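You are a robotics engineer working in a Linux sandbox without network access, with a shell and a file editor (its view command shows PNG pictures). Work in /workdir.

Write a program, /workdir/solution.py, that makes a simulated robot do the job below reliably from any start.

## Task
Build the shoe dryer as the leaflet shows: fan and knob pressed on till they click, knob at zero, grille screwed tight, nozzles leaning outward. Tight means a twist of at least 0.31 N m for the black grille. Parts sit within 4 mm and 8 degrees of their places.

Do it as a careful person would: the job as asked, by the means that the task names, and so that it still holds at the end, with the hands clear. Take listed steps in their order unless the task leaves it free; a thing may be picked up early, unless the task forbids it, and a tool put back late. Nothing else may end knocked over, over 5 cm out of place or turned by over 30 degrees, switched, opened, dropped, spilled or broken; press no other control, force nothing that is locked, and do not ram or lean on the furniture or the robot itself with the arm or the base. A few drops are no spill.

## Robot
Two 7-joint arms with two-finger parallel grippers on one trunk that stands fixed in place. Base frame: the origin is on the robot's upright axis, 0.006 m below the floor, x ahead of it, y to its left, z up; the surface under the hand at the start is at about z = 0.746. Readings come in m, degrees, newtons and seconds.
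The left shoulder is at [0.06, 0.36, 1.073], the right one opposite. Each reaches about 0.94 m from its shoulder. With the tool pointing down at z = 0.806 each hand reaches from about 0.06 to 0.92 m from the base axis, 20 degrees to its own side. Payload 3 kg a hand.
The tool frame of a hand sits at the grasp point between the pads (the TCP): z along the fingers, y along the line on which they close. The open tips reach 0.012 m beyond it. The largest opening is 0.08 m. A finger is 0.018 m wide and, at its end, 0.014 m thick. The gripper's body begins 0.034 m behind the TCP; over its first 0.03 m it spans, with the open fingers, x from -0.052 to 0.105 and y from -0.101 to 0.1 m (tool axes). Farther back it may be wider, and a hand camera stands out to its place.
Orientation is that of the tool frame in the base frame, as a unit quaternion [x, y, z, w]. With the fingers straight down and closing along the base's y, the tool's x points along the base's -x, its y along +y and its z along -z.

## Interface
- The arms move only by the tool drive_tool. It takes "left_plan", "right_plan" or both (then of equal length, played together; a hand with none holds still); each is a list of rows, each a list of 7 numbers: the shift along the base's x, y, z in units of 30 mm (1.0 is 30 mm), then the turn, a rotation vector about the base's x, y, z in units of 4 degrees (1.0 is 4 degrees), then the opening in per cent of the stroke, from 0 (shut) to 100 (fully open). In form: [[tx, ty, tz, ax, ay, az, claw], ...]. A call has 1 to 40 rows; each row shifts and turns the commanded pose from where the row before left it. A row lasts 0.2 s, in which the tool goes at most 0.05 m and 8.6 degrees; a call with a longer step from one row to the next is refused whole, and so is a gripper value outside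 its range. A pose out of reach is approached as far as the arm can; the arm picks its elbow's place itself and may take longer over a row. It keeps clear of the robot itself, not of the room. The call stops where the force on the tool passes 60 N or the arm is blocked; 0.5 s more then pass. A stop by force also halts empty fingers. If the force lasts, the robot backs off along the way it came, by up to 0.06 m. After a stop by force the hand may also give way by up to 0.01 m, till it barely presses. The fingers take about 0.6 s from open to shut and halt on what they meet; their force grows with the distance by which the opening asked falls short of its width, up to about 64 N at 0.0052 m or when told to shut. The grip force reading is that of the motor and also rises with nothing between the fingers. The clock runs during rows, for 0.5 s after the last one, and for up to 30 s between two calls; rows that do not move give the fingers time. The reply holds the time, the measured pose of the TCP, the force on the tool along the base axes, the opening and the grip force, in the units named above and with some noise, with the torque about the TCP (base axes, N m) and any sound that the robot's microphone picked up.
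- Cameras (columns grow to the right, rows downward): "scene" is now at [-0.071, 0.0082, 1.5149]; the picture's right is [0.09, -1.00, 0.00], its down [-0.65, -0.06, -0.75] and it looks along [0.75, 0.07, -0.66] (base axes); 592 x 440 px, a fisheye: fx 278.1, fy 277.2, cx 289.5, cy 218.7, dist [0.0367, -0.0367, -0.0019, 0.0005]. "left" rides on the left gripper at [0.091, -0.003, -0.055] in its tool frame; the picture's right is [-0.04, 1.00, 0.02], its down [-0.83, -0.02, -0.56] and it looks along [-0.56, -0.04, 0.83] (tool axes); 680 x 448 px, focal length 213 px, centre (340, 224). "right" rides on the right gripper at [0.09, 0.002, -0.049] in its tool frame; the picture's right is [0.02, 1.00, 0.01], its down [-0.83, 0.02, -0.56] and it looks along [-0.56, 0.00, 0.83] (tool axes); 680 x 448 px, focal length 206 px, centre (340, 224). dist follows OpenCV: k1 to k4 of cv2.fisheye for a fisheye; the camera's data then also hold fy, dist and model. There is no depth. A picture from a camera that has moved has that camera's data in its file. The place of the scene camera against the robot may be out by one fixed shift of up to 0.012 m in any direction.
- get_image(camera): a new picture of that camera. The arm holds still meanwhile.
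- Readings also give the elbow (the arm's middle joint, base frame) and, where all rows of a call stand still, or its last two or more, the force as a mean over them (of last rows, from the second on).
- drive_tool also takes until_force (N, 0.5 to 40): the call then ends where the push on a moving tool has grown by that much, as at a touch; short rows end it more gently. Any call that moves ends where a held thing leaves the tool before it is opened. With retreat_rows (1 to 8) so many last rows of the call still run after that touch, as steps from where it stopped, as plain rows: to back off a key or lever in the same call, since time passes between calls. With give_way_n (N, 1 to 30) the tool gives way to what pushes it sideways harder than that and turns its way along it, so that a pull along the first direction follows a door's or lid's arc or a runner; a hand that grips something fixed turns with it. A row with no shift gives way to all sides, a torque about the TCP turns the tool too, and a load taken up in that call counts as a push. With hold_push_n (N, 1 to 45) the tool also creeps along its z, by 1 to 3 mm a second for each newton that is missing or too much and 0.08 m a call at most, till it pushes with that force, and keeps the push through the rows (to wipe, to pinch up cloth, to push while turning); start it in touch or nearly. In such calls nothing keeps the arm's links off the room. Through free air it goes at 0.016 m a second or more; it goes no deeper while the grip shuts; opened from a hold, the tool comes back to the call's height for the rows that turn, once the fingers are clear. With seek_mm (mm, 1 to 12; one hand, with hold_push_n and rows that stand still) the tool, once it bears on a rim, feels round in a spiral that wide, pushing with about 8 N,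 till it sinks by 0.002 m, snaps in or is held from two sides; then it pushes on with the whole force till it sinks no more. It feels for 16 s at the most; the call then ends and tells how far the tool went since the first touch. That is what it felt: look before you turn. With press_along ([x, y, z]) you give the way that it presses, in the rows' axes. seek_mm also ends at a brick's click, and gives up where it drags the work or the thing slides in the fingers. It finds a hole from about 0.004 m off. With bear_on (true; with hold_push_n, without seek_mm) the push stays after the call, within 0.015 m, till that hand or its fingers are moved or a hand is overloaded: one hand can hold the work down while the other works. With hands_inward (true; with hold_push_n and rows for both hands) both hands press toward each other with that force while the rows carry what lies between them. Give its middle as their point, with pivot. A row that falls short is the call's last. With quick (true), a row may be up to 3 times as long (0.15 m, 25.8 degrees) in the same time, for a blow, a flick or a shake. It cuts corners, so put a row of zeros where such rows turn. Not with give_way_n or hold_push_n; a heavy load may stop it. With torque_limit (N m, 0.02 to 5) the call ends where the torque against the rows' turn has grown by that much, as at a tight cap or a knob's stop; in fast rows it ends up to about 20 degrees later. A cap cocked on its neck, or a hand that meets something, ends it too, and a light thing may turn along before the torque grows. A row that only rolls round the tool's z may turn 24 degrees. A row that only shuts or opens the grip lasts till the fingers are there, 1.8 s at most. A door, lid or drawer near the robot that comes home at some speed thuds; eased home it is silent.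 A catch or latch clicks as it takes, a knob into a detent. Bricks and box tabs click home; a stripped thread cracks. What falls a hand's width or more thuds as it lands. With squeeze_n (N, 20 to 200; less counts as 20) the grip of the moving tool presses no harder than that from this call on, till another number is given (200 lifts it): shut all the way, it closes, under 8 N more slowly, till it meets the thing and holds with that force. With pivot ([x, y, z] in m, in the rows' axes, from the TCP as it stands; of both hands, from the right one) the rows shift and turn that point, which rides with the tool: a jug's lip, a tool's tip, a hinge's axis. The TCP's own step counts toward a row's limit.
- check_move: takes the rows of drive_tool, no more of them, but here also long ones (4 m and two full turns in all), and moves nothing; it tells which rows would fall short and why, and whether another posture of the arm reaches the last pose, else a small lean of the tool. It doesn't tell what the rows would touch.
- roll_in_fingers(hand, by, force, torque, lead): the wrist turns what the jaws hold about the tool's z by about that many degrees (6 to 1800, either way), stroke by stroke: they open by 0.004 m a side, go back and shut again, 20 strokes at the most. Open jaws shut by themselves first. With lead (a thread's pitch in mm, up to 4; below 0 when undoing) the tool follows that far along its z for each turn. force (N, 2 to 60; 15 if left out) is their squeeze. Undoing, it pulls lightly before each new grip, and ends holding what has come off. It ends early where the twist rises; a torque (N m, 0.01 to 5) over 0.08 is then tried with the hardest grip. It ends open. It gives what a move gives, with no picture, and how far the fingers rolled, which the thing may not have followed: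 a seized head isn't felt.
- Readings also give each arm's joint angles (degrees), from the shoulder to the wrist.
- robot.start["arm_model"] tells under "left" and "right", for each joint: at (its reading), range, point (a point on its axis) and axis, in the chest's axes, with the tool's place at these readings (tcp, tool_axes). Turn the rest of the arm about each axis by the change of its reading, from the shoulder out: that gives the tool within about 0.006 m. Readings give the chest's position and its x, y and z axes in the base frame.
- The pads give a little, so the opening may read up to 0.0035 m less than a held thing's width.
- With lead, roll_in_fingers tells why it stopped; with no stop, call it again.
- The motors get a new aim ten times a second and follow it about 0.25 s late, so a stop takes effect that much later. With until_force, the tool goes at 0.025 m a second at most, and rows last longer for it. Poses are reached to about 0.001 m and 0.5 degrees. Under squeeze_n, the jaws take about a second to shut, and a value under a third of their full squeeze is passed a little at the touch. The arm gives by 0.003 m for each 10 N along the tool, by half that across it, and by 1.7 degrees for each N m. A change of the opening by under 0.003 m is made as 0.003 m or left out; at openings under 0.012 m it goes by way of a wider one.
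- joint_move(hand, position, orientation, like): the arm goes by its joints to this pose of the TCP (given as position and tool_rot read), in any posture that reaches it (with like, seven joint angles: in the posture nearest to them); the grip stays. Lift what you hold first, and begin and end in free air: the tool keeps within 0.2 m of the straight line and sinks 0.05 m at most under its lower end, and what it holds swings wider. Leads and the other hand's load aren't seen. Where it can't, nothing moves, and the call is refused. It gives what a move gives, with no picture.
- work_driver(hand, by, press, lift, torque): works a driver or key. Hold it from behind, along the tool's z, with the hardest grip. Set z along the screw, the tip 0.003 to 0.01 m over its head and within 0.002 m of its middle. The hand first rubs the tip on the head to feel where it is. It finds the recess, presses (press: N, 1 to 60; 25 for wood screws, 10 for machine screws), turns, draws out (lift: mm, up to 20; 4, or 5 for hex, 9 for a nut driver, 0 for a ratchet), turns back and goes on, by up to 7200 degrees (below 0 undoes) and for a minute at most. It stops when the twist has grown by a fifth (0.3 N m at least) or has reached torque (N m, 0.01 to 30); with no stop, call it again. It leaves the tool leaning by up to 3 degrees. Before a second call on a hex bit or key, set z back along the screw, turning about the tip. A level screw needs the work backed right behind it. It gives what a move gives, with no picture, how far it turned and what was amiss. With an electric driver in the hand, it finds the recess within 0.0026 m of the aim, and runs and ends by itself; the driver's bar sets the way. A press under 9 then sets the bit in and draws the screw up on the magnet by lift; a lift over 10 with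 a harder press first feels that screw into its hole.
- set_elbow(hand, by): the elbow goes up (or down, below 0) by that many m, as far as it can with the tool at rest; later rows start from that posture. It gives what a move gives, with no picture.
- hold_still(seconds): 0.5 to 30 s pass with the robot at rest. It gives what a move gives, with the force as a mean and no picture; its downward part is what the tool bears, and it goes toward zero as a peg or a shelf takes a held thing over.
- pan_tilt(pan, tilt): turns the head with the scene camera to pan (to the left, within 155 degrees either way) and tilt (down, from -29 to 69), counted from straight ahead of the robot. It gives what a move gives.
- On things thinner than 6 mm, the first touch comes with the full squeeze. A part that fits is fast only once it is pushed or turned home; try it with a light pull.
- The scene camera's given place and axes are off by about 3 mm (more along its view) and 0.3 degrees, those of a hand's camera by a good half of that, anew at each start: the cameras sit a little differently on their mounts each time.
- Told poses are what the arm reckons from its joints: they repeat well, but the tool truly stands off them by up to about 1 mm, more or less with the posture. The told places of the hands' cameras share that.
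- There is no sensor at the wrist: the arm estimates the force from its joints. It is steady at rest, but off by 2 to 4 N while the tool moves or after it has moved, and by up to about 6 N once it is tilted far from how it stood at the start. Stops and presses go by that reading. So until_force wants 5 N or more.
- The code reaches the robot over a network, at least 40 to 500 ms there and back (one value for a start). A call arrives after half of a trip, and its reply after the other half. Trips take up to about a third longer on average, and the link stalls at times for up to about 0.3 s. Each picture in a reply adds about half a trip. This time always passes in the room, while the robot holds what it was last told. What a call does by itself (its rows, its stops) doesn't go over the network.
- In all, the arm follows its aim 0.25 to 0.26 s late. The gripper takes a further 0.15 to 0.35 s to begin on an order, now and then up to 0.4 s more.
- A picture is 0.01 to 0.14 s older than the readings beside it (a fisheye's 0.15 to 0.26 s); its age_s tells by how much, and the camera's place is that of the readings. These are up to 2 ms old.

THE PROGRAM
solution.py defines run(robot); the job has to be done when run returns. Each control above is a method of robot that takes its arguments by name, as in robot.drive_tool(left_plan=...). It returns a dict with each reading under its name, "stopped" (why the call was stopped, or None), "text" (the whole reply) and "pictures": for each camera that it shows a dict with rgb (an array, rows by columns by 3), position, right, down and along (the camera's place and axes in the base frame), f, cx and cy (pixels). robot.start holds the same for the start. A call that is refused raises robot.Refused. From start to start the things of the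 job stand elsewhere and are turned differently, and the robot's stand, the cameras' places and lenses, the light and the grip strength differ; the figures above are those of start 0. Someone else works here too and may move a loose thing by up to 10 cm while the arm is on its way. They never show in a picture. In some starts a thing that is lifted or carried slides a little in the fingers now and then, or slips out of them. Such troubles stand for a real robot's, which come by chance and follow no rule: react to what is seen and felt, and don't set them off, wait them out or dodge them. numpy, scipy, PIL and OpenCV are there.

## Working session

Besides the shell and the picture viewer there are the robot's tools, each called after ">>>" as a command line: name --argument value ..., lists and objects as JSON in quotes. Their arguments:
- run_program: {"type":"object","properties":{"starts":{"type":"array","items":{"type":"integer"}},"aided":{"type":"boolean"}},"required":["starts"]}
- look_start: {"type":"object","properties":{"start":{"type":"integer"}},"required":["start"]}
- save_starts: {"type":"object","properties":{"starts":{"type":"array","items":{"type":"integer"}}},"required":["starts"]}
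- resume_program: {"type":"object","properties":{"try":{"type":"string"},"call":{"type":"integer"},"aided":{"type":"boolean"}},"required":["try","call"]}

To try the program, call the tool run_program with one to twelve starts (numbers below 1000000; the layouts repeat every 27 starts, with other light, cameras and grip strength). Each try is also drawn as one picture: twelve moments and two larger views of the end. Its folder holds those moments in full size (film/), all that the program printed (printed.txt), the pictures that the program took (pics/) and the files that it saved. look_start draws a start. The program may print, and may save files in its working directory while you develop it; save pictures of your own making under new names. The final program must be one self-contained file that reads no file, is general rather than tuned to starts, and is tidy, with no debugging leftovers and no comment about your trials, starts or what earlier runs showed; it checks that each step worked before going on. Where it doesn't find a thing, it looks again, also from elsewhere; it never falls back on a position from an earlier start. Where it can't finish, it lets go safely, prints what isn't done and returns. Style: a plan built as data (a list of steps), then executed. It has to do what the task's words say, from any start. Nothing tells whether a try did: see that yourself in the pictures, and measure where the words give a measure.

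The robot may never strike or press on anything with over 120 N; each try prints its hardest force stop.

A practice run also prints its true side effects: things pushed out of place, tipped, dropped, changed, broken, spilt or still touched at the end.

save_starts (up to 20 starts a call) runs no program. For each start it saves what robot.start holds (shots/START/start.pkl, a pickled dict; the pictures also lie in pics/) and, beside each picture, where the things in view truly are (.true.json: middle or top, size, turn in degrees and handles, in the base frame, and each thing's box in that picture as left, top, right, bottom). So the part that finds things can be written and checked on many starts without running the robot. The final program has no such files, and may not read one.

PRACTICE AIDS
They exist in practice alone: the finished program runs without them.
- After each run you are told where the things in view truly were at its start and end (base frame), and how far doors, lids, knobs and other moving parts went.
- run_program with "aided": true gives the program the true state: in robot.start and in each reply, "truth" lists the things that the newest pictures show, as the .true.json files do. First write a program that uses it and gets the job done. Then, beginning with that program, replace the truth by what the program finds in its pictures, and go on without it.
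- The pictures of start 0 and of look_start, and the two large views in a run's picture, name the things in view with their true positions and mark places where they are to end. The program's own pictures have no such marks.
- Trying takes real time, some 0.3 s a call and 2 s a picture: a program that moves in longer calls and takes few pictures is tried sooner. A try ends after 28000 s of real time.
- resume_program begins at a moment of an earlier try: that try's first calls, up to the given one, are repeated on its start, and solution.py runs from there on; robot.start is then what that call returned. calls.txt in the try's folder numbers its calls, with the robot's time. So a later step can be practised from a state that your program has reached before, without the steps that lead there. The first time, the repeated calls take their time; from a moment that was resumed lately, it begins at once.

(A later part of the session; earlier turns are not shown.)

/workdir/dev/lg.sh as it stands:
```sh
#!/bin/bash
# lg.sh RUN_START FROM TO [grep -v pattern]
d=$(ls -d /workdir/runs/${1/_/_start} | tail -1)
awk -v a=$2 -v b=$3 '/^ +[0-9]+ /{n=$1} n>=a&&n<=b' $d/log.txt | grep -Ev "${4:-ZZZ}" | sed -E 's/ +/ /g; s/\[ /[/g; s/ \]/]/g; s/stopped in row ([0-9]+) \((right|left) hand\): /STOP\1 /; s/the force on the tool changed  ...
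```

>>> run_program --starts '[157,158,159,160,161,162,163,164,165,166,167,168]'

```text
start 157: the program ran to its end; ended at 975 s after 662 calls; force stops 0; side effects: none; picture: runs/066_start157/film.png
truly, at the start (base frame, m): shoe dryer base middle [0.726, 0.034, 0.774], turned -76.0 degrees; short black duct middle [0.941, -0.264, 0.781], turned -93.0 degrees; teal nozzle middle [0.692, 0.447, 0.792], turned 111.0 degrees; short black duct middle [0.854, -0.306, 0.781], turned -156.0 degrees; teal nozzle middle [0.593, 0.387, 0.792], turned 148.0 degrees; long white duct middle [0.9, -0.166, 0.809], turned 60.0 degrees; teal nozzle middle [0.781, 0.305, 0.792], turned -64.0 degrees; long white duct middle [0.857, -0.12, 0.809], turned 65.0 degrees; teal nozzle middle [0.711, 0.271, 0.792], turned -64.0 degrees; yellow charcoal cartridge middle [0.819, -0.256, 0.766], turned -99.0 degrees; yellow charcoal cartridge middle [0.719, -0.326, 0.766], turned -71.0 degrees; blue filter middle [0.459, 0.343, 0.75], turned 128.0 degrees; white fan wheel middle [0.712, -0.218, 0.755], turned -71.0 degrees; black grille middle [0.505, 0.182, 0.757], turned 129.0 degrees; orange timer knob middle [0.663, 0.236, 0.751], turned 87.0 degrees; nozzle board middle [0.644, 0.3, 0.745], turned -64.0 degrees
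truly, at the end (base frame, m): shoe dryer base middle [0.687, 0.025, 0.774], turned -77.0 degrees; short black duct middle [0.635, -0.071, 0.83], turned 103.0 degrees; teal nozzle middle [0.736, 0.132, 0.955], turned 104.0 degrees; short black duct middle [0.598, 0.088, 0.83], turned -77.0 degrees; teal nozzle middle [0.595, 0.1, 0.898], turned 103.0 degrees; long white duct middle [0.775, -0.039, 0.858], turned 103.0 degrees; teal nozzle middle [0.778, -0.052, 0.955], turned -77.0 degrees; long white duct middle [0.739, 0.12, 0.858], turned 103.0 degrees; teal nozzle middle [0.637, -0.084, 0.898], turned -77.0 degrees; yellow charcoal cartridge middle [0.705, -0.055, 0.783], turned -110.0 degrees; yellow charcoal cartridge middle [0.669, 0.104, 0.783], turned 10.0 degrees; blue filter middle [0.687, 0.024, 0.799], turned 94.0 degrees; black grille middle [0.687, 0.025, 0.808], turned -1.0 degrees; orange timer knob middle [0.61, 0.007, 0.8], turned -77.0 degrees
[662] The shoe dryer is built.
[662] time 975.3 cpu 120

start 158: the program ran to its end; ended at 1074 s after 682 calls; force stops 0; side effects: none; picture: runs/066_start158/film.png
truly, at the start (base frame, m): shoe dryer base middle [0.659, 0.297, 0.79], turned -80.0 degrees; short black duct middle [0.709, 0.101, 0.796], turned -86.0 degrees; teal nozzle middle [0.749, 0.654, 0.807], turned 99.0 degrees; short black duct middle [0.729, -0.013, 0.796], turned 108.0 degrees; teal nozzle middle [0.618, 0.698, 0.807], turned -105.0 degrees; long white duct middle [0.889, -0.165, 0.763], turned 176.0 degrees; teal nozzle middle [0.769, 0.506, 0.807], turned 91.0 degrees; long white duct middle [0.799, -0.164, 0.768], turned -78.0 degrees; teal nozzle middle [0.693, 0.533, 0.807], turned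 -83.0 degrees; yellow charcoal cartridge middle [0.835, -0.111, 0.762], turned -171.0 degrees; yellow charcoal cartridge middle [0.625, -0.064, 0.782], turned -80.0 degrees; blue filter middle [0.46, 0.675, 0.761], turned -115.0 degrees; white fan wheel middle [0.635, 0.048, 0.77], turned -80.0 degrees; black grille middle [0.489, 0.494, 0.771], turned -6.0 degrees; orange timer knob middle [0.647, 0.583, 0.765], turned -179.0 degrees; duct board middle [0.719, 0.024, 0.759], turned -80.0 degrees
truly, at the end (base frame, m): shoe dryer base middle [0.658, 0.297, 0.79], turned -80.0 degrees; short black duct middle [0.6, 0.201, 0.848], turned -80.0 degrees; teal nozzle middle [0.602, 0.187, 0.918], turned -80.0 degrees; short black duct middle [0.57, 0.367, 0.848], turned 101.0 degrees; teal nozzle middle [0.714, 0.408, 0.977], turned 100.0 degrees; long white duct middle [0.748, 0.227, 0.877], turned 100.0 degrees; teal nozzle middle [0.567, 0.38, 0.918], turned 102.0 degrees; long white duct middle [0.717, 0.395, 0.877], turned 100.0 degrees; teal nozzle middle [0.75, 0.214, 0.977], turned -80.0 degrees; yellow charcoal cartridge middle [0.674, 0.214, 0.799], turned -147.0 degrees; yellow charcoal cartridge middle [0.643, 0.381, 0.799], turned -143.0 degrees; blue filter middle [0.659, 0.297, 0.816], turned -140.0 degrees; black grille middle [0.658, 0.297, 0.825], turned 13.0 degrees; orange timer knob middle [0.578, 0.282, 0.817], turned -80.0 degrees
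[291] second cartridge: the cartridge is not where it was
[682] The shoe dryer is built.
[682] time 1073.8 cpu 189

start 159: the program ran to its end; ended at 1173 s after 705 calls; force stops 0; side effects: none; picture: runs/066_start159/film.png
truly, at the start (base frame, m): shoe dryer base middle [0.665, 0.306, 0.789], turned -79.0 degrees; short black duct middle [0.743, 0.052, 0.796], turned 69.0 degrees; teal nozzle middle [0.718, 0.708, 0.808], turned 178.0 degrees; short black duct middle [0.717, 0.134, 0.796], turned 175.0 degrees; teal nozzle middle [0.642, 0.65, 0.808], turned 100.0 degrees; long white duct middle [0.891, 0.238, 0.763], turned -4.0 degrees; teal nozzle middle [0.733, 0.552, 0.808], turned -80.0 degrees; long white duct middle [0.828, 0.058, 0.825], turned -166.0 degrees; teal nozzle middle [0.67, 0.524, 0.808], turned 89.0 degrees; yellow charcoal cartridge middle [0.867, -0.032, 0.781], turned -8.0 degrees; yellow charcoal cartridge middle [0.628, -0.045, 0.781], turned -81.0 degrees; blue filter middle [0.507, 0.683, 0.765], turned 7.0 degrees; white fan wheel middle [0.64, 0.065, 0.77], turned -81.0 degrees; black grille middle [0.517, 0.495, 0.774], turned 115.0 degrees; orange timer knob middle [0.575, 0.584, 0.766], turned -164.0 degrees; duct board middle [0.722, 0.039, 0.759], turned -81.0 degrees
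truly, at the end (base frame, m): shoe dryer base middle [0.593, 0.256, 0.789], turned -83.0 degrees; short black duct middle [0.529, 0.164, 0.846], turned 97.0 degrees; teal nozzle middle [0.678, 0.17, 0.974], turned -84.0 degrees; short black duct middle [0.509, 0.33, 0.846], turned -83.0 degrees; teal nozzle middle [0.654, 0.361, 0.974], turned 97.0 degrees; long white duct middle [0.676, 0.183, 0.875], turned 97.0 degrees; teal nozzle middle [0.508, 0.343, 0.916], turned 97.0 degrees; long white duct middle [0.656, 0.348, 0.875], turned 97.0 degrees; teal nozzle middle [0.531, 0.151, 0.916], turned -82.0 degrees; yellow charcoal cartridge middle [0.603, 0.174, 0.799], turned 87.0 degrees; yellow charcoal cartridge middle [0.582, 0.339, 0.799], turned -125.0 degrees; blue filter middle [0.594, 0.257, 0.815], turned -24.0 degrees; black grille middle [0.593, 0.256, 0.824], turned 158.0 degrees; orange timer knob middle [0.513, 0.246, 0.816], turned -82.0 degrees; nozzle board middle [0.609, 0.587, 0.76], turned -80.0 degrees
[705] The shoe dryer is built.
[705] time 1172.4 cpu 207

start 160: the program ran to its end; ended at 1681 s after 946 calls; force stops 0; side effects: none; picture: runs/066_start160/film.png
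truly, at the start (base frame, m): shoe dryer base middle [0.646, 0.284, 0.77], turned -81.0 degrees; short black duct middle [0.779, 0.012, 0.777], turned -50.0 degrees; teal nozzle middle [0.711, 0.676, 0.789], turned 111.0 degrees; short black duct middle [0.794, 0.106, 0.777], turned 137.0 degrees; teal nozzle middle [0.643, 0.651, 0.789], turned 111.0 degrees; long white duct middle [0.851, -0.049, 0.805], turned -173.0 degrees; teal nozzle middle [0.752, 0.568, 0.789], turned -69.0 degrees; long white duct middle [0.835, -0.179, 0.744], turned -176.0 degrees; teal nozzle middle [0.684, 0.543, 0.789], turned -69.0 degrees; yellow charcoal cartridge middle [0.856, 0.06, 0.755], turned 69.0 degrees; yellow charcoal cartridge middle [0.612, -0.091, 0.762], turned -80.0 degrees; blue filter middle [0.473, 0.607, 0.747], turned -110.0 degrees; white fan wheel middle [0.622, 0.017, 0.752], turned -80.0 degrees; black grille middle [0.42, 0.489, 0.747], turned -80.0 degrees; orange timer knob middle [0.579, 0.623, 0.748], turned 63.0 degrees; duct board middle [0.704, -0.008, 0.741], turned -80.0 degrees
truly, at the end (base frame, m): shoe dryer base middle [0.645, 0.283, 0.77], turned -81.0 degrees; short black duct middle [0.561, 0.352, 0.826], turned 99.0 degrees; teal nozzle middle [0.731, 0.201, 0.951], turned -82.0 degrees; short black duct middle [0.585, 0.191, 0.826], turned 99.0 degrees; teal nozzle middle [0.559, 0.365, 0.894], turned 98.0 degrees; long white duct middle [0.704, 0.375, 0.855], turned -82.0 degrees; teal nozzle middle [0.587, 0.179, 0.894], turned -81.0 degrees; long white duct middle [0.729, 0.214, 0.855], turned -81.0 degrees; teal nozzle middle [0.702, 0.387, 0.951], turned 98.0 degrees; yellow charcoal cartridge middle [0.657, 0.202, 0.782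], turned 177.0 degrees; yellow charcoal cartridge middle [0.632, 0.364, 0.78], turned -106.0 degrees; blue filter middle [0.644, 0.282, 0.795], turned -149.0 degrees; black grille middle [0.645, 0.283, 0.804], turned 95.0 degrees; orange timer knob middle [0.567, 0.271, 0.796], turned -82.0 degrees
[146] grille: the part has left the fingers
[146] withdrawing: the part has left the fingers
[601] first high nozzle: the part has left the fingers
[601] withdrawing: the part has left the fingers
[856] second low nozzle: the part has left the fingers
[856] withdrawing: the part has left the fingers
[873] second low nozzle: the nozzle is not where it was
[946] The shoe dryer is built.
[946] time 1681.3 cpu 201

start 161: the program ran to its end; ended at 1333 s after 877 calls; force stops 0; side effects: none; picture: runs/066_start161/film.png
truly, at the start (base frame, m): shoe dryer base middle [0.687, -0.001, 0.771], turned -96.0 degrees; short black duct middle [0.709, -0.181, 0.777], turned 17.0 degrees; teal nozzle middle [0.857, 0.345, 0.781], turned -121.0 degrees; short black duct middle [0.699, -0.337, 0.777], turned 84.0 degrees; teal nozzle middle [0.702, 0.414, 0.789], turned 141.0 degrees; long white duct middle [0.806, -0.308, 0.807], turned 87.0 degrees; teal nozzle middle [0.821, 0.256, 0.789], turned -84.0 degrees; long white duct middle [0.809, -0.249, 0.807], turned -113.0 degrees; teal nozzle middle [0.752, 0.249, 0.789], turned -84.0 degrees; yellow charcoal cartridge middle [0.733, -0.265, 0.763], turned -117.0 degrees; yellow charcoal cartridge middle [0.556, -0.338, 0.763], turned -96.0 degrees; blue filter middle [0.564, 0.406, 0.746], turned -98.0 degrees; white fan wheel middle [0.596, -0.234, 0.751], turned -96.0 degrees; black grille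 middle [0.583, 0.215, 0.755], turned -111.0 degrees; orange timer knob middle [0.674, 0.278, 0.747], turned 89.0 degrees; nozzle board middle [0.705, 0.301, 0.741], turned -84.0 degrees
truly, at the end (base frame, m): shoe dryer base middle [0.658, 0.01, 0.771], turned -89.0 degrees; short black duct middle [0.585, -0.076, 0.828], turned 91.0 degrees; teal nozzle middle [0.731, 0.109, 0.957], turned 91.0 degrees; short black duct middle [0.582, 0.093, 0.828], turned 91.0 degrees; teal nozzle middle [0.734, -0.086, 0.957], turned -89.0 degrees; long white duct middle [0.731, 0.096, 0.858], turned 91.0 degrees; teal nozzle middle [0.582, 0.106, 0.898], turned 91.0 degrees; long white duct middle [0.734, -0.072, 0.858], turned -89.0 degrees; teal nozzle middle [0.586, -0.089, 0.898], turned -89.0 degrees; yellow charcoal cartridge middle [0.66, -0.075, 0.78], turned -2.0 degrees; yellow charcoal cartridge middle [0.656, 0.094, 0.78], turned -37.0 degrees; blue filter middle [0.659, 0.011, 0.796], turned -125.0 degrees; black grille middle [0.658, 0.01, 0.806], turned -120.0 degrees; orange timer knob middle [0.577, 0.008, 0.798], turned -90.0 degrees
[289] first cartridge: the cartridge is not where it was
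[391] second long duct: the part has left the fingers
[681] second high nozzle: the part does not go in
[877] The shoe dryer is built.
[877] time 1333.0 cpu 121

start 162: the program ran to its end; ended at 898 s after 580 calls; force stops 0; side effects: none; picture: runs/066_start162/film.png
truly, at the start (base frame, m): shoe dryer base middle [0.605, 0.126, 0.786], turned -1.0 degrees; short black duct middle [0.718, -0.31, 0.793], turned -126.0 degrees; teal nozzle middle [0.831, 0.438, 0.804], turned 87.0 degrees; short black duct middle [0.732, -0.187, 0.793], turned -42.0 degrees; teal nozzle middle [0.753, 0.442, 0.804], turned 87.0 degrees; long white duct middle [0.794, -0.222, 0.822], turned -140.0 degrees; teal nozzle middle [0.825, 0.323, 0.804], turned -93.0 degrees; long white duct middle [0.724, -0.1, 0.822], turned 145.0 degrees; teal nozzle middle [0.748, 0.327, 0.804], turned -93.0 degrees; yellow charcoal cartridge middle [0.754, -0.117, 0.778], turned -77.0 degrees; yellow charcoal cartridge middle [0.546, -0.256, 0.778], turned -95.0 degrees; blue filter middle [0.564, 0.471, 0.761], turned 45.0 degrees; white fan wheel middle [0.585, -0.151, 0.767], turned -95.0 degrees; black grille middle [0.513, 0.366, 0.767], turned 63.0 degrees; orange timer knob middle [0.685, 0.492, 0.762], turned 46.0 degrees; duct board middle [0.659, -0.197, 0.755], turned -95.0 degrees
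truly, at the end (base frame, m): shoe dryer base middle [0.604, 0.126, 0.786], turned -1.0 degrees; short black duct middle [0.686, 0.05, 0.843], turned -1.0 degrees; teal nozzle middle [0.703, 0.199, 0.972], turned -1.0 degrees; short black duct middle [0.518, 0.054, 0.843], turned -1.0 degrees; teal nozzle middle [0.508, 0.202, 0.972], turned 179.0 degrees; long white duct middle [0.521, 0.202, 0.873], turned 179.0 degrees; teal nozzle middle [0.505, 0.055, 0.913], turned 179.0 degrees; long white duct middle [0.689, 0.199, 0.873], turned -1.0 degrees; teal nozzle middle [0.7, 0.05, 0.913], turned -1.0 degrees; yellow charcoal cartridge middle [0.688, 0.124, 0.796], turned -130.0 degrees; yellow charcoal cartridge middle [0.52, 0.128, 0.796], turned -74.0 degrees; blue filter middle [0.604, 0.127, 0.812], turned 20.0 degrees; black grille middle [0.604, 0.126, 0.821], turned -63.0 degrees; orange timer knob middle [0.602, 0.045, 0.813], turned 1.0 degrees
[65] fan: the fan is not where it was
[580] The shoe dryer is built.
[580] time 898.2 cpu 140

start 163: the program ran to its end; ended at 1533 s after 794 calls; force stops 0; side effects: none; picture: runs/066_start163/film.png
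truly, at the start (base frame, m): shoe dryer base middle [0.712, 0.096, 0.776], turned -96.0 degrees; short black duct middle [0.752, -0.175, 0.783], turned 138.0 degrees; teal nozzle middle [0.893, 0.447, 0.795], turned 79.0 degrees; short black duct middle [0.726, -0.101, 0.783], turned 34.0 degrees; teal nozzle middle [0.824, 0.502, 0.794], turned 38.0 degrees; long white duct middle [0.806, -0.097, 0.811], turned -168.0 degrees; teal nozzle middle [0.845, 0.313, 0.794], turned 151.0 degrees; long white duct middle [0.76, -0.309, 0.803], turned 166.0 degrees; teal nozzle middle [0.754, 0.371, 0.794], turned 102.0 degrees; yellow charcoal cartridge middle [0.84, -0.288, 0.762], turned -135.0 degrees; yellow charcoal cartridge middle [0.587, -0.238, 0.769], turned -96.0 degrees; blue filter middle [0.633, 0.498, 0.754], turned 166.0 degrees; white fan wheel middle [0.625, -0.139, 0.758], turned -96.0 degrees; black grille middle [0.614, 0.368, 0.762], turned -109.0 degrees; orange timer knob middle [0.723, 0.437, 0.755], turned 87.0 degrees; duct board middle [0.695, -0.183, 0.748], turned -96.0 degrees
truly, at the end (base frame, m): shoe dryer base middle [0.712, 0.096, 0.776], turned -96.0 degrees; short black duct middle [0.65, 0.182, 0.831], turned 85.0 degrees; teal nozzle middle [0.652, 0.194, 0.897], turned 85.0 degrees; short black duct middle [0.635, 0.024, 0.831], turned 84.0 degrees; teal nozzle middle [0.634, 0.012, 0.897], turned -96.0 degrees; long white duct middle [0.79, 0.168, 0.859], turned 85.0 degrees; teal nozzle middle [0.792, 0.181, 0.953], turned 85.0 degrees; long white duct middle [0.774, 0.01, 0.859], turned -96.0 degrees; teal nozzle middle [0.773, -0.002, 0.953], turned -97.0 degrees; yellow charcoal cartridge middle [0.704, 0.017, 0.786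], turned -115.0 degrees; yellow charcoal cartridge middle [0.72, 0.175, 0.786], turned -132.0 degrees; blue filter middle [0.713, 0.096, 0.801], turned 132.0 degrees; black grille middle [0.712, 0.096, 0.81], turned 95.0 degrees; orange timer knob middle [0.636, 0.104, 0.802], turned -95.0 degrees
[654] second low nozzle: the part is not yet off its peg
[794] The shoe dryer is built.
[794] time 1533.0 cpu 126

start 164: the program ran to its end; ended at 1419 s after 795 calls; force stops 1, the hardest at 60 N; side effects: none; picture: runs/066_start164/film.png
truly, at the start (base frame, m): shoe dryer base middle [0.743, 0.021, 0.781], turned -101.0 degrees; short black duct middle [0.825, -0.319, 0.787], turned 129.0 degrees; teal nozzle middle [0.953, 0.312, 0.798], turned 67.0 degrees; short black duct middle [0.717, -0.292, 0.787], turned -156.0 degrees; teal nozzle middle [0.882, 0.368, 0.798], turned 163.0 degrees; long white duct middle [0.818, -0.206, 0.815], turned 110.0 degrees; teal nozzle middle [0.909, 0.21, 0.798], turned -113.0 degrees; long white duct middle [0.776, -0.375, 0.815], turned -160.0 degrees; teal nozzle middle [0.84, 0.239, 0.798], turned -114.0 degrees; yellow charcoal cartridge middle [0.778, -0.308, 0.773], turned -41.0 degrees; yellow charcoal cartridge middle [0.597, -0.319, 0.773], turned -102.0 degrees; blue filter middle [0.76, 0.409, 0.757], turned 70.0 degrees; white fan wheel middle [0.646, -0.225, 0.763], turned -102.0 degrees; black grille middle [0.658, 0.233, 0.763], turned -139.0 degrees; orange timer knob middle [0.798, 0.281, 0.758], turned 140.0 degrees; duct board middle [0.711, -0.277, 0.752], turned -102.0 degrees
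truly, at the end (base frame, m): shoe dryer base middle [0.699, 0.025, 0.781], turned -103.0 degrees; short black duct middle [0.648, 0.119, 0.835], turned 78.0 degrees; teal nozzle middle [0.65, 0.132, 0.902], turned 78.0 degrees; short black duct middle [0.613, -0.038, 0.835], turned -103.0 degrees; teal nozzle middle [0.61, -0.051, 0.902], turned -102.0 degrees; long white duct middle [0.75, -0.068, 0.863], turned -102.0 degrees; teal nozzle middle [0.748, -0.08, 0.957], turned -102.0 degrees; long white duct middle [0.785, 0.088, 0.863], turned 77.0 degrees; teal nozzle middle [0.788, 0.101, 0.957], turned 77.0 degrees; yellow charcoal cartridge middle [0.681, -0.053, 0.79], turned -106.0 degrees; yellow charcoal cartridge middle [0.716, 0.104, 0.79], turned 156.0 degrees; blue filter middle [0.7, 0.025, 0.805], turned 43.0 degrees; black grille middle [0.699, 0.025, 0.814], turned 109.0 degrees; orange timer knob middle [0.624, 0.042, 0.806], turned -104.0 degrees
[658] first low nozzle: the nozzle is not where it was
[795] The shoe dryer is built.
[795] time 1418.9 cpu 139

start 165: the program ran to its end; ended at 1082 s after 608 calls; force stops 0; side effects: none; picture: runs/066_start165/film.png
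truly, at the start (base frame, m): shoe dryer base middle [0.67, 0.129, 0.776], turned -93.0 degrees; short black duct middle [0.674, -0.066, 0.782], turned 129.0 degrees; teal nozzle middle [0.793, 0.456, 0.793], turned -76.0 degrees; short black duct middle [0.769, -0.146, 0.782], turned -62.0 degrees; teal nozzle middle [0.727, 0.498, 0.793], turned 146.0 degrees; long white duct middle [0.816, -0.277, 0.803], turned 150.0 degrees; teal nozzle middle [0.796, 0.303, 0.793], turned -25.0 degrees; long white duct middle [0.797, -0.074, 0.811], turned -62.0 degrees; teal nozzle middle [0.72, 0.338, 0.793], turned -97.0 degrees; yellow charcoal cartridge middle [0.663, -0.117, 0.768], turned 157.0 degrees; yellow charcoal cartridge middle [0.53, -0.177, 0.768], turned -103.0 degrees; blue filter middle [0.531, 0.511, 0.749], turned -96.0 degrees; white fan wheel middle [0.581, -0.082, 0.757], turned -103.0 degrees; black grille middle [0.566, 0.359, 0.761], turned -150.0 degrees; orange timer knob middle [0.638, 0.503, 0.753], turned 98.0 degrees; nozzle board middle [0.683, 0.395, 0.747], turned -97.0 degrees
truly, at the end (base frame, m): shoe dryer base middle [0.67, 0.128, 0.776], turned -93.0 degrees; short black duct middle [0.594, 0.051, 0.831], turned 87.0 degrees; teal nozzle middle [0.736, 0.031, 0.955], turned -93.0 degrees; short black duct middle [0.603, 0.212, 0.831], turned -93.0 degrees; teal nozzle middle [0.746, 0.219, 0.955], turned 89.0 degrees; long white duct middle [0.737, 0.044, 0.859], turned -93.0 degrees; teal nozzle middle [0.604, 0.225, 0.898], turned 87.0 degrees; long white duct middle [0.746, 0.206, 0.859], turned -93.0 degrees; teal nozzle middle [0.594, 0.038, 0.898], turned -93.0 degrees; yellow charcoal cartridge middle [0.666, 0.047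, 0.785], turned -177.0 degrees; yellow charcoal cartridge middle [0.674, 0.208, 0.785], turned 9.0 degrees; blue filter middle [0.67, 0.129, 0.801], turned -115.0 degrees; black grille middle [0.67, 0.128, 0.81], turned 144.0 degrees; orange timer knob middle [0.592, 0.133, 0.802], turned -92.0 degrees
[311] first long duct: the part has left the fingers
[608] The shoe dryer is built.
[608] time 1081.6 cpu 129

start 166: the program ran to its end; ended at 1053 s after 691 calls; force stops 0; side effects: none; picture: runs/066_start166/film.png
truly, at the start (base frame, m): shoe dryer base middle [0.75, -0.088, 0.773], turned -104.0 degrees; short black duct middle [0.824, -0.321, 0.78], turned 104.0 degrees; teal nozzle middle [0.935, 0.242, 0.791], turned 82.0 degrees; short black duct middle [0.695, -0.412, 0.78], turned -114.0 degrees; teal nozzle middle [0.862, 0.251, 0.791], turned 82.0 degrees; long white duct middle [0.768, -0.391, 0.808], turned 6.0 degrees; teal nozzle middle [0.921, 0.134, 0.791], turned -98.0 degrees; long white duct middle [0.768, -0.287, 0.808], turned -55.0 degrees; teal nozzle middle [0.798, 0.154, 0.791], turned 124.0 degrees; yellow charcoal cartridge middle [0.647, -0.477, 0.746], turned 159.0 degrees; yellow charcoal cartridge middle [0.559, -0.381, 0.765], turned -109.0 degrees; blue filter middle [0.722, 0.333, 0.749], turned -60.0 degrees; white fan wheel middle [0.62, -0.29, 0.754], turned -109.0 degrees; black grille middle [0.661, 0.116, 0.755], turned 56.0 degrees; orange timer knob middle [0.804, 0.221, 0.75], turned -94.0 degrees; duct board middle [0.68, -0.352, 0.743], turned -109.0 degrees
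truly, at the end (base frame, m): shoe dryer base middle [0.708, -0.078, 0.773], turned -104.0 degrees; short black duct middle [0.617, -0.14, 0.83], turned -104.0 degrees; teal nozzle middle [0.662, 0.032, 0.898], turned 72.0 degrees; short black duct middle [0.657, 0.02, 0.83], turned -106.0 degrees; teal nozzle middle [0.614, -0.153, 0.898], turned -104.0 degrees; long white duct middle [0.758, -0.176, 0.858], turned 76.0 degrees; teal nozzle middle [0.802, -0.003, 0.956], turned 76.0 degrees; long white duct middle [0.798, -0.016, 0.858], turned 76.0 degrees; teal nozzle middle [0.755, -0.189, 0.956], turned -105.0 degrees; yellow charcoal cartridge middle [0.687, -0.159, 0.783], turned -104.0 degrees; yellow charcoal cartridge middle [0.728, 0.002, 0.783], turned -46.0 degrees; blue filter middle [0.708, -0.079, 0.798], turned -93.0 degrees; black grille middle [0.708, -0.078, 0.808], turned -31.0 degrees; orange timer knob middle [0.631, -0.059, 0.799], turned -104.0 degrees
[253] knob: the knob is not where it was
[691] The shoe dryer is built.
[691] time 1052.8 cpu 163

start 167: the program ran to its end; ended at 1083 s after 756 calls; force stops 0; side effects: none; picture: runs/066_start167/film.png
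truly, at the start (base frame, m): shoe dryer base middle [0.736, 0.021, 0.781], turned -77.0 degrees; short black duct middle [0.834, -0.142, 0.788], turned -127.0 degrees; teal nozzle middle [0.767, 0.47, 0.8], turned 72.0 degrees; short black duct middle [0.835, -0.417, 0.754], turned 21.0 degrees; teal nozzle middle [0.667, 0.414, 0.8], turned 13.0 degrees; long white duct middle [0.87, -0.264, 0.818], turned -120.0 degrees; teal nozzle middle [0.77, 0.355, 0.8], turned -41.0 degrees; long white duct middle [0.934, -0.326, 0.818], turned 19.0 degrees; teal nozzle middle [0.683, 0.269, 0.8], turned -66.0 degrees; yellow charcoal cartridge middle [0.941, -0.192, 0.773], turned 120.0 degrees; yellow charcoal cartridge middle [0.72, -0.342, 0.773], turned -77.0 degrees; blue filter middle [0.536, 0.347, 0.756], turned 114.0 degrees; white fan wheel middle [0.724, -0.229, 0.762], turned -77.0 degrees; black grille middle [0.594, 0.2, 0.765], turned 173.0 degrees; orange timer knob middle [0.603, 0.415, 0.757], turned -13.0 degrees; nozzle board middle [0.672, 0.324, 0.75], turned -68.0 degrees
truly, at the end (base frame, m): shoe dryer base middle [0.698, 0.013, 0.781], turned -79.0 degrees; short black duct middle [0.64, -0.086, 0.84], turned 101.0 degrees; teal nozzle middle [0.752, 0.126, 0.971], turned 103.0 degrees; short black duct middle [0.607, 0.082, 0.84], turned 102.0 degrees; teal nozzle middle [0.643, -0.099, 0.911], turned -79.0 degrees; long white duct middle [0.755, 0.112, 0.87], turned 102.0 degrees; teal nozzle middle [0.605, 0.095, 0.911], turned 101.0 degrees; long white duct middle [0.789, -0.055, 0.87], turned 102.0 degrees; teal nozzle middle [0.791, -0.069, 0.971], turned -79.0 degrees; yellow charcoal cartridge middle [0.715, -0.071, 0.791],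 turned -107.0 degrees; yellow charcoal cartridge middle [0.681, 0.097, 0.791], turned 7.0 degrees; blue filter middle [0.699, 0.014, 0.808], turned 83.0 degrees; black grille middle [0.698, 0.013, 0.817], turned -135.0 degrees; orange timer knob middle [0.617, -0.003, 0.809], turned -79.0 degrees
[756] The shoe dryer is built.
[756] time 1083.0 cpu 200

start 168: the program ran to its end; ended at 859 s after 654 calls; force stops 0; side effects: none; picture: runs/066_start168/film.png
truly, at the start (base frame, m): shoe dryer base middle [0.735, 0.123, 0.789], turned -93.0 degrees; short black duct middle [0.734, -0.128, 0.795], turned 76.0 degrees; teal nozzle middle [0.863, 0.474, 0.806], turned 99.0 degrees; short black duct middle [0.749, -0.196, 0.795], turned 0.0 degrees; teal nozzle middle [0.798, 0.509, 0.806], turned 35.0 degrees; long white duct middle [0.837, -0.206, 0.824], turned 15.0 degrees; teal nozzle middle [0.88, 0.37, 0.806], turned -81.0 degrees; long white duct middle [0.783, -0.105, 0.824], turned -109.0 degrees; teal nozzle middle [0.776, 0.337, 0.806], turned 84.0 degrees; yellow charcoal cartridge middle [0.748, -0.283, 0.781], turned 51.0 degrees; yellow charcoal cartridge middle [0.609, -0.247, 0.781], turned -96.0 degrees; blue filter middle [0.647, 0.469, 0.764], turned -140.0 degrees; white fan wheel middle [0.649, -0.146, 0.77], turned -96.0 degrees; black grille middle [0.637, 0.332, 0.773], turned -36.0 degrees; orange timer knob middle [0.741, 0.422, 0.765], turned 116.0 degrees; duct board middle [0.72, -0.192, 0.759], turned -96.0 degrees
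truly, at the end (base frame, m): shoe dryer base middle [0.734, 0.122, 0.789], turned -93.0 degrees; short black duct middle [0.657, 0.044, 0.845], turned 87.0 degrees; teal nozzle middle [0.667, 0.222, 0.913], turned 87.0 degrees; short black duct middle [0.666, 0.208, 0.845], turned -93.0 degrees; teal nozzle middle [0.657, 0.031, 0.913], turned -92.0 degrees; long white duct middle [0.801, 0.036, 0.873], turned 87.0 degrees; teal nozzle middle [0.801, 0.023, 0.97], turned -93.0 degrees; long white duct middle [0.811, 0.199, 0.873], turned -93.0 degrees; teal nozzle middle [0.812, 0.212, 0.97], turned 87.0 degrees; yellow charcoal cartridge middle [0.729, 0.04, 0.798], turned 63.0 degrees; yellow charcoal cartridge middle [0.738, 0.204, 0.798], turned -132.0 degrees; blue filter middle [0.735, 0.122, 0.814], turned -163.0 degrees; black grille middle [0.734, 0.122, 0.823], turned -8.0 degrees; orange timer knob middle [0.655, 0.126, 0.815], turned -92.0 degrees
[654] The shoe dryer is built.
[654] time 858.9 cpu 103
```

```bash
cd /workdir/dev; cp -r ../src ../src_bak_066; grep -n "ROUTE\|!!\|== STEP" ../runs/066_start161/log.txt | cut -c1-130 | sed -n '20,34p'; echo; grep -m1 -B6 -A3 "passed its limit" ../runs/066_start164/log.txt | cut -c1-190;  grep -m1 -B6 -A2 "stops so far" ../runs/066_start164/log.txt | cut -c1-190; echo; awk '/== STEP first cartridge/{p=1} /== STEP first long/{p=0} p && (/goes_in/ || /gauge [-0-9]/ || /follow cartridge/|| /held/)' ../runs/066_start160/log.txt | cut -c1-150 | tail -32
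```

```text
546:!! second long duct: the part has left the fingers
547:== STEP second long duct 1 call 391 t 618.5 cpu 76
572:  ROUTE base [687.1  -0.  771.7] draw right g33 lean0
613:  ROUTE short duct [ 708.5 -180.4  777.2] pick right g24 lean10 set_down right g24 lean10
649:  ROUTE long duct [816.4 -73.  743.5] pick right g786 lean45 set_down right g786 lean45
681:  ROUTE long duct [431.8 174.2 798.5] pick left g141 lean5 insert left g141 lean5
725:== STEP first high nozzle 0 call 518 t 842.4 cpu 95
726:  ROUTE nozzle [702.4 413.7 788.9] pick left g55 lean25 insert left g55 lean25
777:== STEP second high nozzle 0 call 549 t 885.8 cpu 97
778:  ROUTE nozzle [856.1 345.4 781.3] pick left g136 lean0 insert left g136 lean0
1034:!! second high nozzle: the part does not go in
1035:== STEP second high nozzle 1 call 681 t 1037.7 cpu 105
1082:  ROUTE nozzle [420.7  22.8 780.1] pick left g51 lean5 insert left g51 lean5
1126:== STEP first short duct 0 call 738 t 1123.8 cpu 111
1127:  ROUTE short duct [ 698.9 -336.4  777.1] pick right g65 lean0 insert right g65 lean0

  251 t463 L work_off/reach/drive  1 [-0.1 -0.1 -4.1] -> [834.3 224.7 847.6] F [-2.4  1.1 -5.4] Tz 0.01 w41.5 E24
  252 t472 L pick/work_off/drive  40 [ 4.8 -2.  -0.4] -> [839.7 223.5 847.8] F [-3.4 -0.9 -4.3] Tz -0.02 w41.5 E11
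  253 t477 L pick/work_off/drive  19 [-4.7  2.1  0.3] -> [832.5 225.5 848.2] F [-1.5  1.  -2.6] Tz 0.01 w41.5 E13
  254 t486 L pick/work_off/drive  40 [ 4.8 -1.6 -1.3] -> [836.7 223.7 846.9] F [-0.8 -0.8 -1.2] Tz -0.03 w41.5 E10
  255 t491 L pick/work_off/drive  23 [-2.9  1.3  0.3] -> [834.  225.  845.8] F [-0.1  0.1 -2.9] Tz 0.13 w41.5 E1
  256 t500 L pick/work_off/drive  40 [ 4.6 -1.8  0. ] -> [838.4 223.7 846.7] F [-2.4  1.  -3.2] Tz -0.06 w41.5 E0
  257 t502 L pick/work_off/drive  20 [-4.3  1.9  0.3] -> [837.2 227.1 843.7] F [-2.7  0.1 -0.5] Tz -0.01 w41.5 E5 stops so far: 1, the hardest at 60 N stopped in row 2 (left hand): the force
  258 t503 L work_off/reach/drive  1 [-2.8 -1.9  3.5] -> [835.  225.6 846. ] F [ 0.1 -0.6 -4.7] Tz 0.02 w41.5 E9 stops so far: 1, the hardest at 60 N
  259 t512 L pick/work_off/drive  40 [ 4.2 -2.  -0. ] -> [839.1 223.  847.2] F [-3.3  0.1 -1.5] Tz 0.0 w41.5 E5 stops so far: 1, the hardest at 60 N
  260 t517 L pick/work_off/drive  20 [-4.4  1.9  0.3] -> [832.1 225.7 847.4] F [-2.5 -0.3 -3.1] Tz -0.05 w41.5 E6 stops so far: 1, the hardest at 60 N
  251 t463 L work_off/reach/drive  1 [-0.1 -0.1 -4.1] -> [834.3 224.7 847.6] F [-2.4  1.1 -5.4] Tz 0.01 w41.5 E24
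  252 t472 L pick/work_off/drive  40 [ 4.8 -2.  -0.4] -> [839.7 223.5 847.8] F [-3.4 -0.9 -4.3] Tz -0.02 w41.5 E11
  253 t477 L pick/work_off/drive  19 [-4.7  2.1  0.3] -> [832.5 225.5 848.2] F [-1.5  1.  -2.6] Tz 0.01 w41.5 E13
  254 t486 L pick/work_off/drive  40 [ 4.8 -1.6 -1.3] -> [836.7 223.7 846.9] F [-0.8 -0.8 -1.2] Tz -0.03 w41.5 E10
  255 t491 L pick/work_off/drive  23 [-2.9  1.3  0.3] -> [834.  225.  845.8] F [-0.1  0.1 -2.9] Tz 0.13 w41.5 E1
  256 t500 L pick/work_off/drive  40 [ 4.6 -1.8  0. ] -> [838.4 223.7 846.7] F [-2.4  1.  -3.2] Tz -0.06 w41.5 E0
  257 t502 L pick/work_off/drive  20 [-4.3  1.9  0.3] -> [837.2 227.1 843.7] F [-2.7  0.1 -0.5] Tz -0.01 w41.5 E5 stops so far: 1, the hardest at 60 N stopped in row 2 (left hand): the force
  258 t503 L work_off/reach/drive  1 [-2.8 -1.9  3.5] -> [835.  225.6 846. ] F [ 0.1 -0.6 -4.7] Tz 0.02 w41.5 E9 stops so far: 1, the hardest at 60 N
  259 t512 L pick/work_off/drive  40 [ 4.2 -2.  -0. ] -> [839.1 223.  847.2] F [-3.3  0.1 -1.5] Tz 0.0 w41.5 E5 stops so far: 1, the hardest at 60 N

      follow cartridge 0.91 [-0.2 -0.  -0.8 -0.1 -0.3  0. ]  
      gauge -0.8
      held long duct 0.64 0.44 [ 0.1  0.1 -0.  -0.1  0.   0.1] 
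      held long duct 0.66 0.51 [ 0.1 -0.1 -0.  -0.   0.  -0. ] 
      held long duct 0.53 0.35 [0.  0.1 0.  0.1 0.  0.3] 
      follow cartridge 0.76 [ 0.6 -0.3 -0.1 -0.   0.   0.2]  
      follow cartridge 0.73 [-0.3 -0.4 -0.1  0.  -0.  -0.6]  
      held cartridge 0.67 0.5 [ 0.2 -0.2  0.1  0.1  0.   0.1] 
      held cartridge 0.64 0.48 [-0.  -0.3 -0.   0.1 -0.   0.1] 
      held cartridge 0.87 0.52 [ 0.1  0.8  0.  -0.  -0.   0. ] 
      follow cartridge 0.92 [-0.3 -0.9 -0.1  0.  -0.1  0.2]  
      follow cartridge 0.7 [-0.8  0.1 -0.1 -0.  -0.1  0.1]  
      follow cartridge 0.78 [-0.  -0.2 -0.1 -0.  -0.   0.4]  
      held cartridge 0.78 0.75 [-0.  -0.2 -0.   0.   0.  -0. ] 
      held cartridge 0.82 0.81 [-0.1 -0.  -0.  -0.   0.   0. ] 
      held cartridge 0.73 0.69 [ 0.1  0.2  0.1 -0.1  0.   0.1] 
      held cartridge 0.77 0.63 [ 0.1  0.   0.1 -0.1  0.   0.1] 
  462 t710 R goes_in/lower/drive  9 [ -0.1   0.1 -44.3] until_force=6 -> [656.9 200.3 826.9] F [ 0.1  0.7 -1.2] Tz -0.07 w23.1 E1 stopped in row 5 (ri
  463 t711 R insert/goes_in/bear  1 [ 0.   0.  -3.5] -> [656.9 200.2 826.9] F [-2.7 -0.2  5.1] Tz -0.08 w23.1 E1
  464 t712 R insert/goes_in/bear  1 [-0.2 -0.  -1.9] -> [656.8 200.2 826.8] F [-1.  -0.9  5.6] Tz -0.1 w23.1 E1
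  465 t713 R insert/goes_in/bear  1 [-0.1 -0.1 -1.8] -> [657.1 200.2 826.1] F [-0.9 -0.7  7.6] Tz -0.06 w23.1 E1
  466 t714 R insert/goes_in/bear  1 [-0.1 -0.1 -1.2] -> [657.4 200.2 824.4] F [-0.4 -0.8  7.2] Tz -0.04 w23.1 E1
  467 t714 R insert/goes_in/bear  1 [-0.  -0.1 -1.4] -> [657.5 200.2 824.1] F [-1.5 -0.2  8.1] Tz -0.03 w23.1 E1
  468 t715 R insert/goes_in/bear  1 [-0.1 -0.  -1.1] -> [657.4 200.4 823.4] F [ 0.3 -0.6  8.1] Tz -0.02 w23.1 E1
  469 t716 R insert/goes_in/bear  1 [ 0.  -0.1 -3.2] -> [657.6 200.4 819.1] F [-0.6 -0.1  7.8] Tz -0.01 w23.1 E0
  470 t717 R insert/goes_in/bear  1 [-0.1 -0.  -3.3] -> [657.5 200.4 816.6] F [1.  0.4 7.9] Tz 0.05 w23.1 E0
  471 t718 R insert/goes_in/bear  1 [ 0.1  0.  -3.2] -> [657.1 200.2 813.3] F [0.6 0.2 8. ] Tz 0.08 w23.1 E1
  472 t718 R insert/goes_in/bear  1 [ 0.   0.  -3.2] -> [657.5 200.3 810. ] F [1.2 0.2 8.3] Tz 0.15 w23.1 E1
  473 t719 R insert/goes_in/bear  1 [ 0.1  0.  -3.1] -> [657.2 200.3 806.8] F [-0.2 -0.4  8.4] Tz 0.11 w23.1 E1
  474 t720 R insert/goes_in/bear  1 [-0.  -0.  -3.1] -> [657.4 200.2 803.5] F [-0.1  0.   8.6] Tz 0.1 w23.1 E2
      follow cartridge 0.9 [ 0.1  0.   0.3 -0.2  0.   0. ]  
      gauge 1.8
```

```bash
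cd /workdir/dev; W=150 ./lg.sh 066_161 553 600 | grep -v "follow base"
```

```text
 553 img left approach/watch/look
 follow nozzle 0.4 [0.4 0.1 -0.1 0.1 -0. -0.7] 
 554 t894 L approach/reach/drive 1 [0. -0. -17.3] -> [847.5 330.7 850.9] F [-0.4 -0.3 1.4] Tz -0.06 w55.0 E33
 555 t895 L approach/reach/drive 1 [-0.1 -0.1 -0.2] -> [847.3 330.8 850.4] F [-0.2 -0.3 1.] Tz -0.06 w55.0 E33
 556 t897 L approach/lower/drive 7 [-0.1 -0.1 -31.5] until_force=6 -> [846.9 330.5 817.9] F [-1.1 -1. 0.6] Tz -0.01 w55.0 E34
 short -0.6
 557 img left approach/watch/look
 follow nozzle 0.52 [-0.2 -0. 0.1 -0. -0. -0.1] 
 559 t901 L take_hold/close_on/grip 1 [0. 0. 0.] -> [846.8 330.4 817.9] F [-0.8 -0.8 0.5] Tz 0.01 w43.8 E34
 560 img left lifts_alone/watch/look
 held nozzle 0.51 0.23 [-0.1 0.4 -0.1 0.1 -0. 0.] 
 561 t903 L lifts_alone/reach/drive 3 [-0.2 0. 16.6] -> [846.4 330.9 834.9] F [0.3 -0.7 -0.9] Tz -0.24 w43.8 E35
 563 img left lifts_alone/watch/look
 held nozzle 0.54 0.33 [-0. -0.4 -0. 0.1 -0. -0.1] 
 LOAD 1.4 stays 0.46 nozzle free foot 0.5 []
 564 t909 L carry/travel/drive 10 [-36.9 -105.4 117.9] -> [810. 224.6 952.8] F [-0.2 -0.6 -0.8] Tz -0.14 w43.8 E21
 565 t912 L carry/travel/drive 10 [-79.7 -98.1 87.2] -> [729.9 127.4 1039.8] F [-0.6 -0.3 -0.3] Tz -0.09 w43.8 E0
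 566 t912 L travel/reach/drive 1 [0.1 -0.1 -5.1] -> [730.1 126.7 1034.2] F [-0.6 -1.6 0.7] Tz 0.04 w43.8 E1
 567 img left insert/watch/look
 held nozzle 0.58 0.37 [0.2 0.4 0.1 -0. -0. 0.2] 
 follow long duct 0.76 [0.3 -0.2 1.7 1.1 0.7 -1.1] 
 568 t914 L insert/reach/drive 2 [2.6 -4.4 -14.4] -> [732.8 122.3 1020.3] F [-1.5 -1. 2.1] Tz -0.12 w43.8 E1
 569 img left insert/watch/look
 held nozzle 0.57 0.28 [0.3 -0.7 0.2 0.1 0. -0.1] 
 follow long duct 0.8 [0.1 -0.1 -0.4 0.1 -0. -0.2] 
 570 t917 L goes_in/lower/drive 7 [0.4 -0.8 -31.7] until_force=6 -> [733.3 122.3 1013.8] F [-1.1 -0.8 1.8] Tz -0.05 w43.8 E1 STOP4 force
 short 25.3
 571 t918 L insert/drive 2 [0. 0. 6.3] until_force=8 -> [733. 122.5 1019.4] F [-1. -0.7 -0.3] Tz -0.19 w43.8 E1
 572 img left insert/watch/look
 held nozzle 0.56 0.35 [-0.2 0.4 -0.1 -0. -0. -0.] 
 follow long duct 0.82 [0.1 -0.1 -0.5 0.1 -0. -0.] 
 573 t920 L insert/reach/drive 1 [-1.1 -1.1 -0.4] -> [731.5 120.8 1019.4] F [-0.5 -0.3 0.4] Tz -0.17 w43.8 E1
 574 t921 L goes_in/lower/drive 7 [0.1 0.1 -31.5] until_force=6 -> [731.6 120.9 1014.] F [-0.7 -0.9 0.8] Tz -0.16 w43.8 E1 STOP3 force
 short 26.1
 575 t922 L insert/drive 2 [0. 0. 5.5] until_force=8 -> [731.6 121. 1019.3] F [-0.3 -1.4 -0.5] Tz -0.21 w43.8 E2
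 576 img left insert/watch/look
 held nozzle 0.56 0.35 [0.1 0.2 -0. -0. 0. -0.1] 
 follow long duct 0.86 [0. -0.1 1.5 0.6 -0.1 0.1] 
 577 t924 L insert/reach/drive 1 [0.7 -2.4 1.8] -> [732.7 118.9 1020.9] F [0.2 -1.5 -0.4] Tz -0.11 w43.8 E1
 578 t926 L goes_in/lower/drive 7 [-0.1 -0.1 -31.5] until_force=6 -> [733.4 118.6 1014.1] F [1. -1.7 2.4] Tz -0.01 w43.8 E1 STOP4 force
 short 24.4
 579 t927 L insert/drive 2 [0. 0. 7.1] until_force=8 -> [732.4 118.4 1021.4] F [1.1 -0.6 -0.5] Tz -0.15 w43.8 E1
 580 img left insert/watch/look
 held nozzle 0.55 0.35 [-0.1 0. -0.1 0. -0. -0.1] 
 follow long duct 0.79 [0. -0. 0.1 0.1 -0. 0.1] 
 581 t929 L goes_in/lower/drive 7 [-0.2 -0.7 -31.5] until_force=6 -> [733. 118.2 1014.4] F [0.5 -0.6 1.8] Tz 0.08 w43.8 E1 STOP4 force
 short 24.6
 582 t930 L insert/drive 2 [0. 0. 7.] until_force=8 -> [732.8 118.4 1021.2] F [0.5 -1. -0.3] Tz 0.03 w43.8 E2
 583 img left insert/watch/look
 held nozzle 0.56 0.34 [0. 0. 0. 0.1 -0. 0.] 
 follow long duct 0.8 [0. -0. 0. 0.1 -0.1 0.2] 
 584 t932 L insert/reach/drive 1 [-0.3 -0.7 0.2] -> [731.6 117.9 1021.] F [0.4 -0.8 0.2] Tz 0.08 w43.8 E1
 585 t933 L insert/reach/drive 1 [0.3 -0.1 0.1] -> [731.7 118.1 1020.9] F [0.6 -0.9 0.2] Tz 0.07 w43.8 E1
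 586 t934 L insert/reach/drive 1 [0.2 -0.1 0.1] -> [732.8 117.4 1022.] F [0.4 -1. 0.] Tz 0.07 w43.8 E1
 587 t936 L goes_in/lower/drive 7 [-0. 0. -31.7] until_force=6 -> [732.8 117.6 1014.2] F [0.7 -1.6 1.4] Tz 0.16 w43.8 E2 STOP4 force
 short 24.3
 588 t937 L insert/drive 2 [0. 0. 7.3] until_force=8 -> [732.8 117.7 1021.8] F [0.2 -1.4 -0.2] Tz 0.01 w43.8 E1
 589 img left insert/watch/look
 held nozzle 0.56 0.33 [0. -0. 0. -0. -0. -0.1] 
 follow long duct 0.77 [0. -0. -0.1 0. 0.1 -0.] 
 590 t939 L goes_in/lower/drive 7 [-0.6 0. -31.7] until_force=6 -> [732.7 117.9 1014.1] F [0.3 -1.5 2.4] Tz 0.0 w43.8 E1 STOP4 force
 short 24.3
 591 t940 L insert/drive 2 [0. 0. 7.3] until_force=8 -> [732.9 117.7 1021.3] F [0.4 -0.4 -0.4] Tz -0.12 w43.8 E2
 592 img left insert/watch/look
 held nozzle 0.57 0.35 [0.1 -0.3 0.1 0.1 -0. 0.] 
 follow long duct 0.83 [0. -0. 0.1 0.1 -0. 0.2] 
 593 t943 L goes_in/lower/drive 7 [0.4 -0.7 -31.3] until_force=6 -> [732.7 117.8 1014.2] F [0.6 -0.5 1.9] Tz 0.06 w43.8 E2 STOP3 force
 short 24.1
 594 t944 L insert/drive 2 [0. 0. 7.4] until_force=8 -> [732.9 117.9 1021.1] F [0.3 -1.2 -0.6] Tz -0.1 w43.8 E2
 595 img left insert/watch/look
 held nozzle 0.56 0.34 [-0.2 0.1 -0.1 -0. -0. 0.] 
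 follow long duct 0.82 [0. -0. 0.1 0. 0. 0.2] 
 596 t946 L insert/reach/drive 1 [0.2 -0.5 0.1] -> [733.3 116.7 1021.6] F [0.4 -1. -0.3] Tz -0.07 w43.8 E2
 597 t947 L goes_in/lower/drive 7 [-0.1 0.2 -31.6] until_force=6 -> [733.3 116.5 1014.7] F [1.2 -0.7 1.2] Tz -0.09 w43.8 E2 STOP3 force
 short 24.6
 598 t948 L insert/drive 2 [0. 0. 6.9] until_force=8 -> [733. 116.5 1021.7] F [0.7 -1.1 -1.4] Tz -0.28 w43.8 E2
 599 img left insert/watch/look
 held nozzle 0.55 0.35 [0. 0.2 0. -0. -0. 0.1] 
 follow long duct 0.77 [0. 0.1 -2.4 -0.7 0. 0.1] 
 600 t950 L insert/reach/drive 1 [-0.8 4.3 -2.7] -> [731.7 120.7 1019.2] F [0.6 -1.1 -0.6] Tz -0.26 w43.8 E2
```

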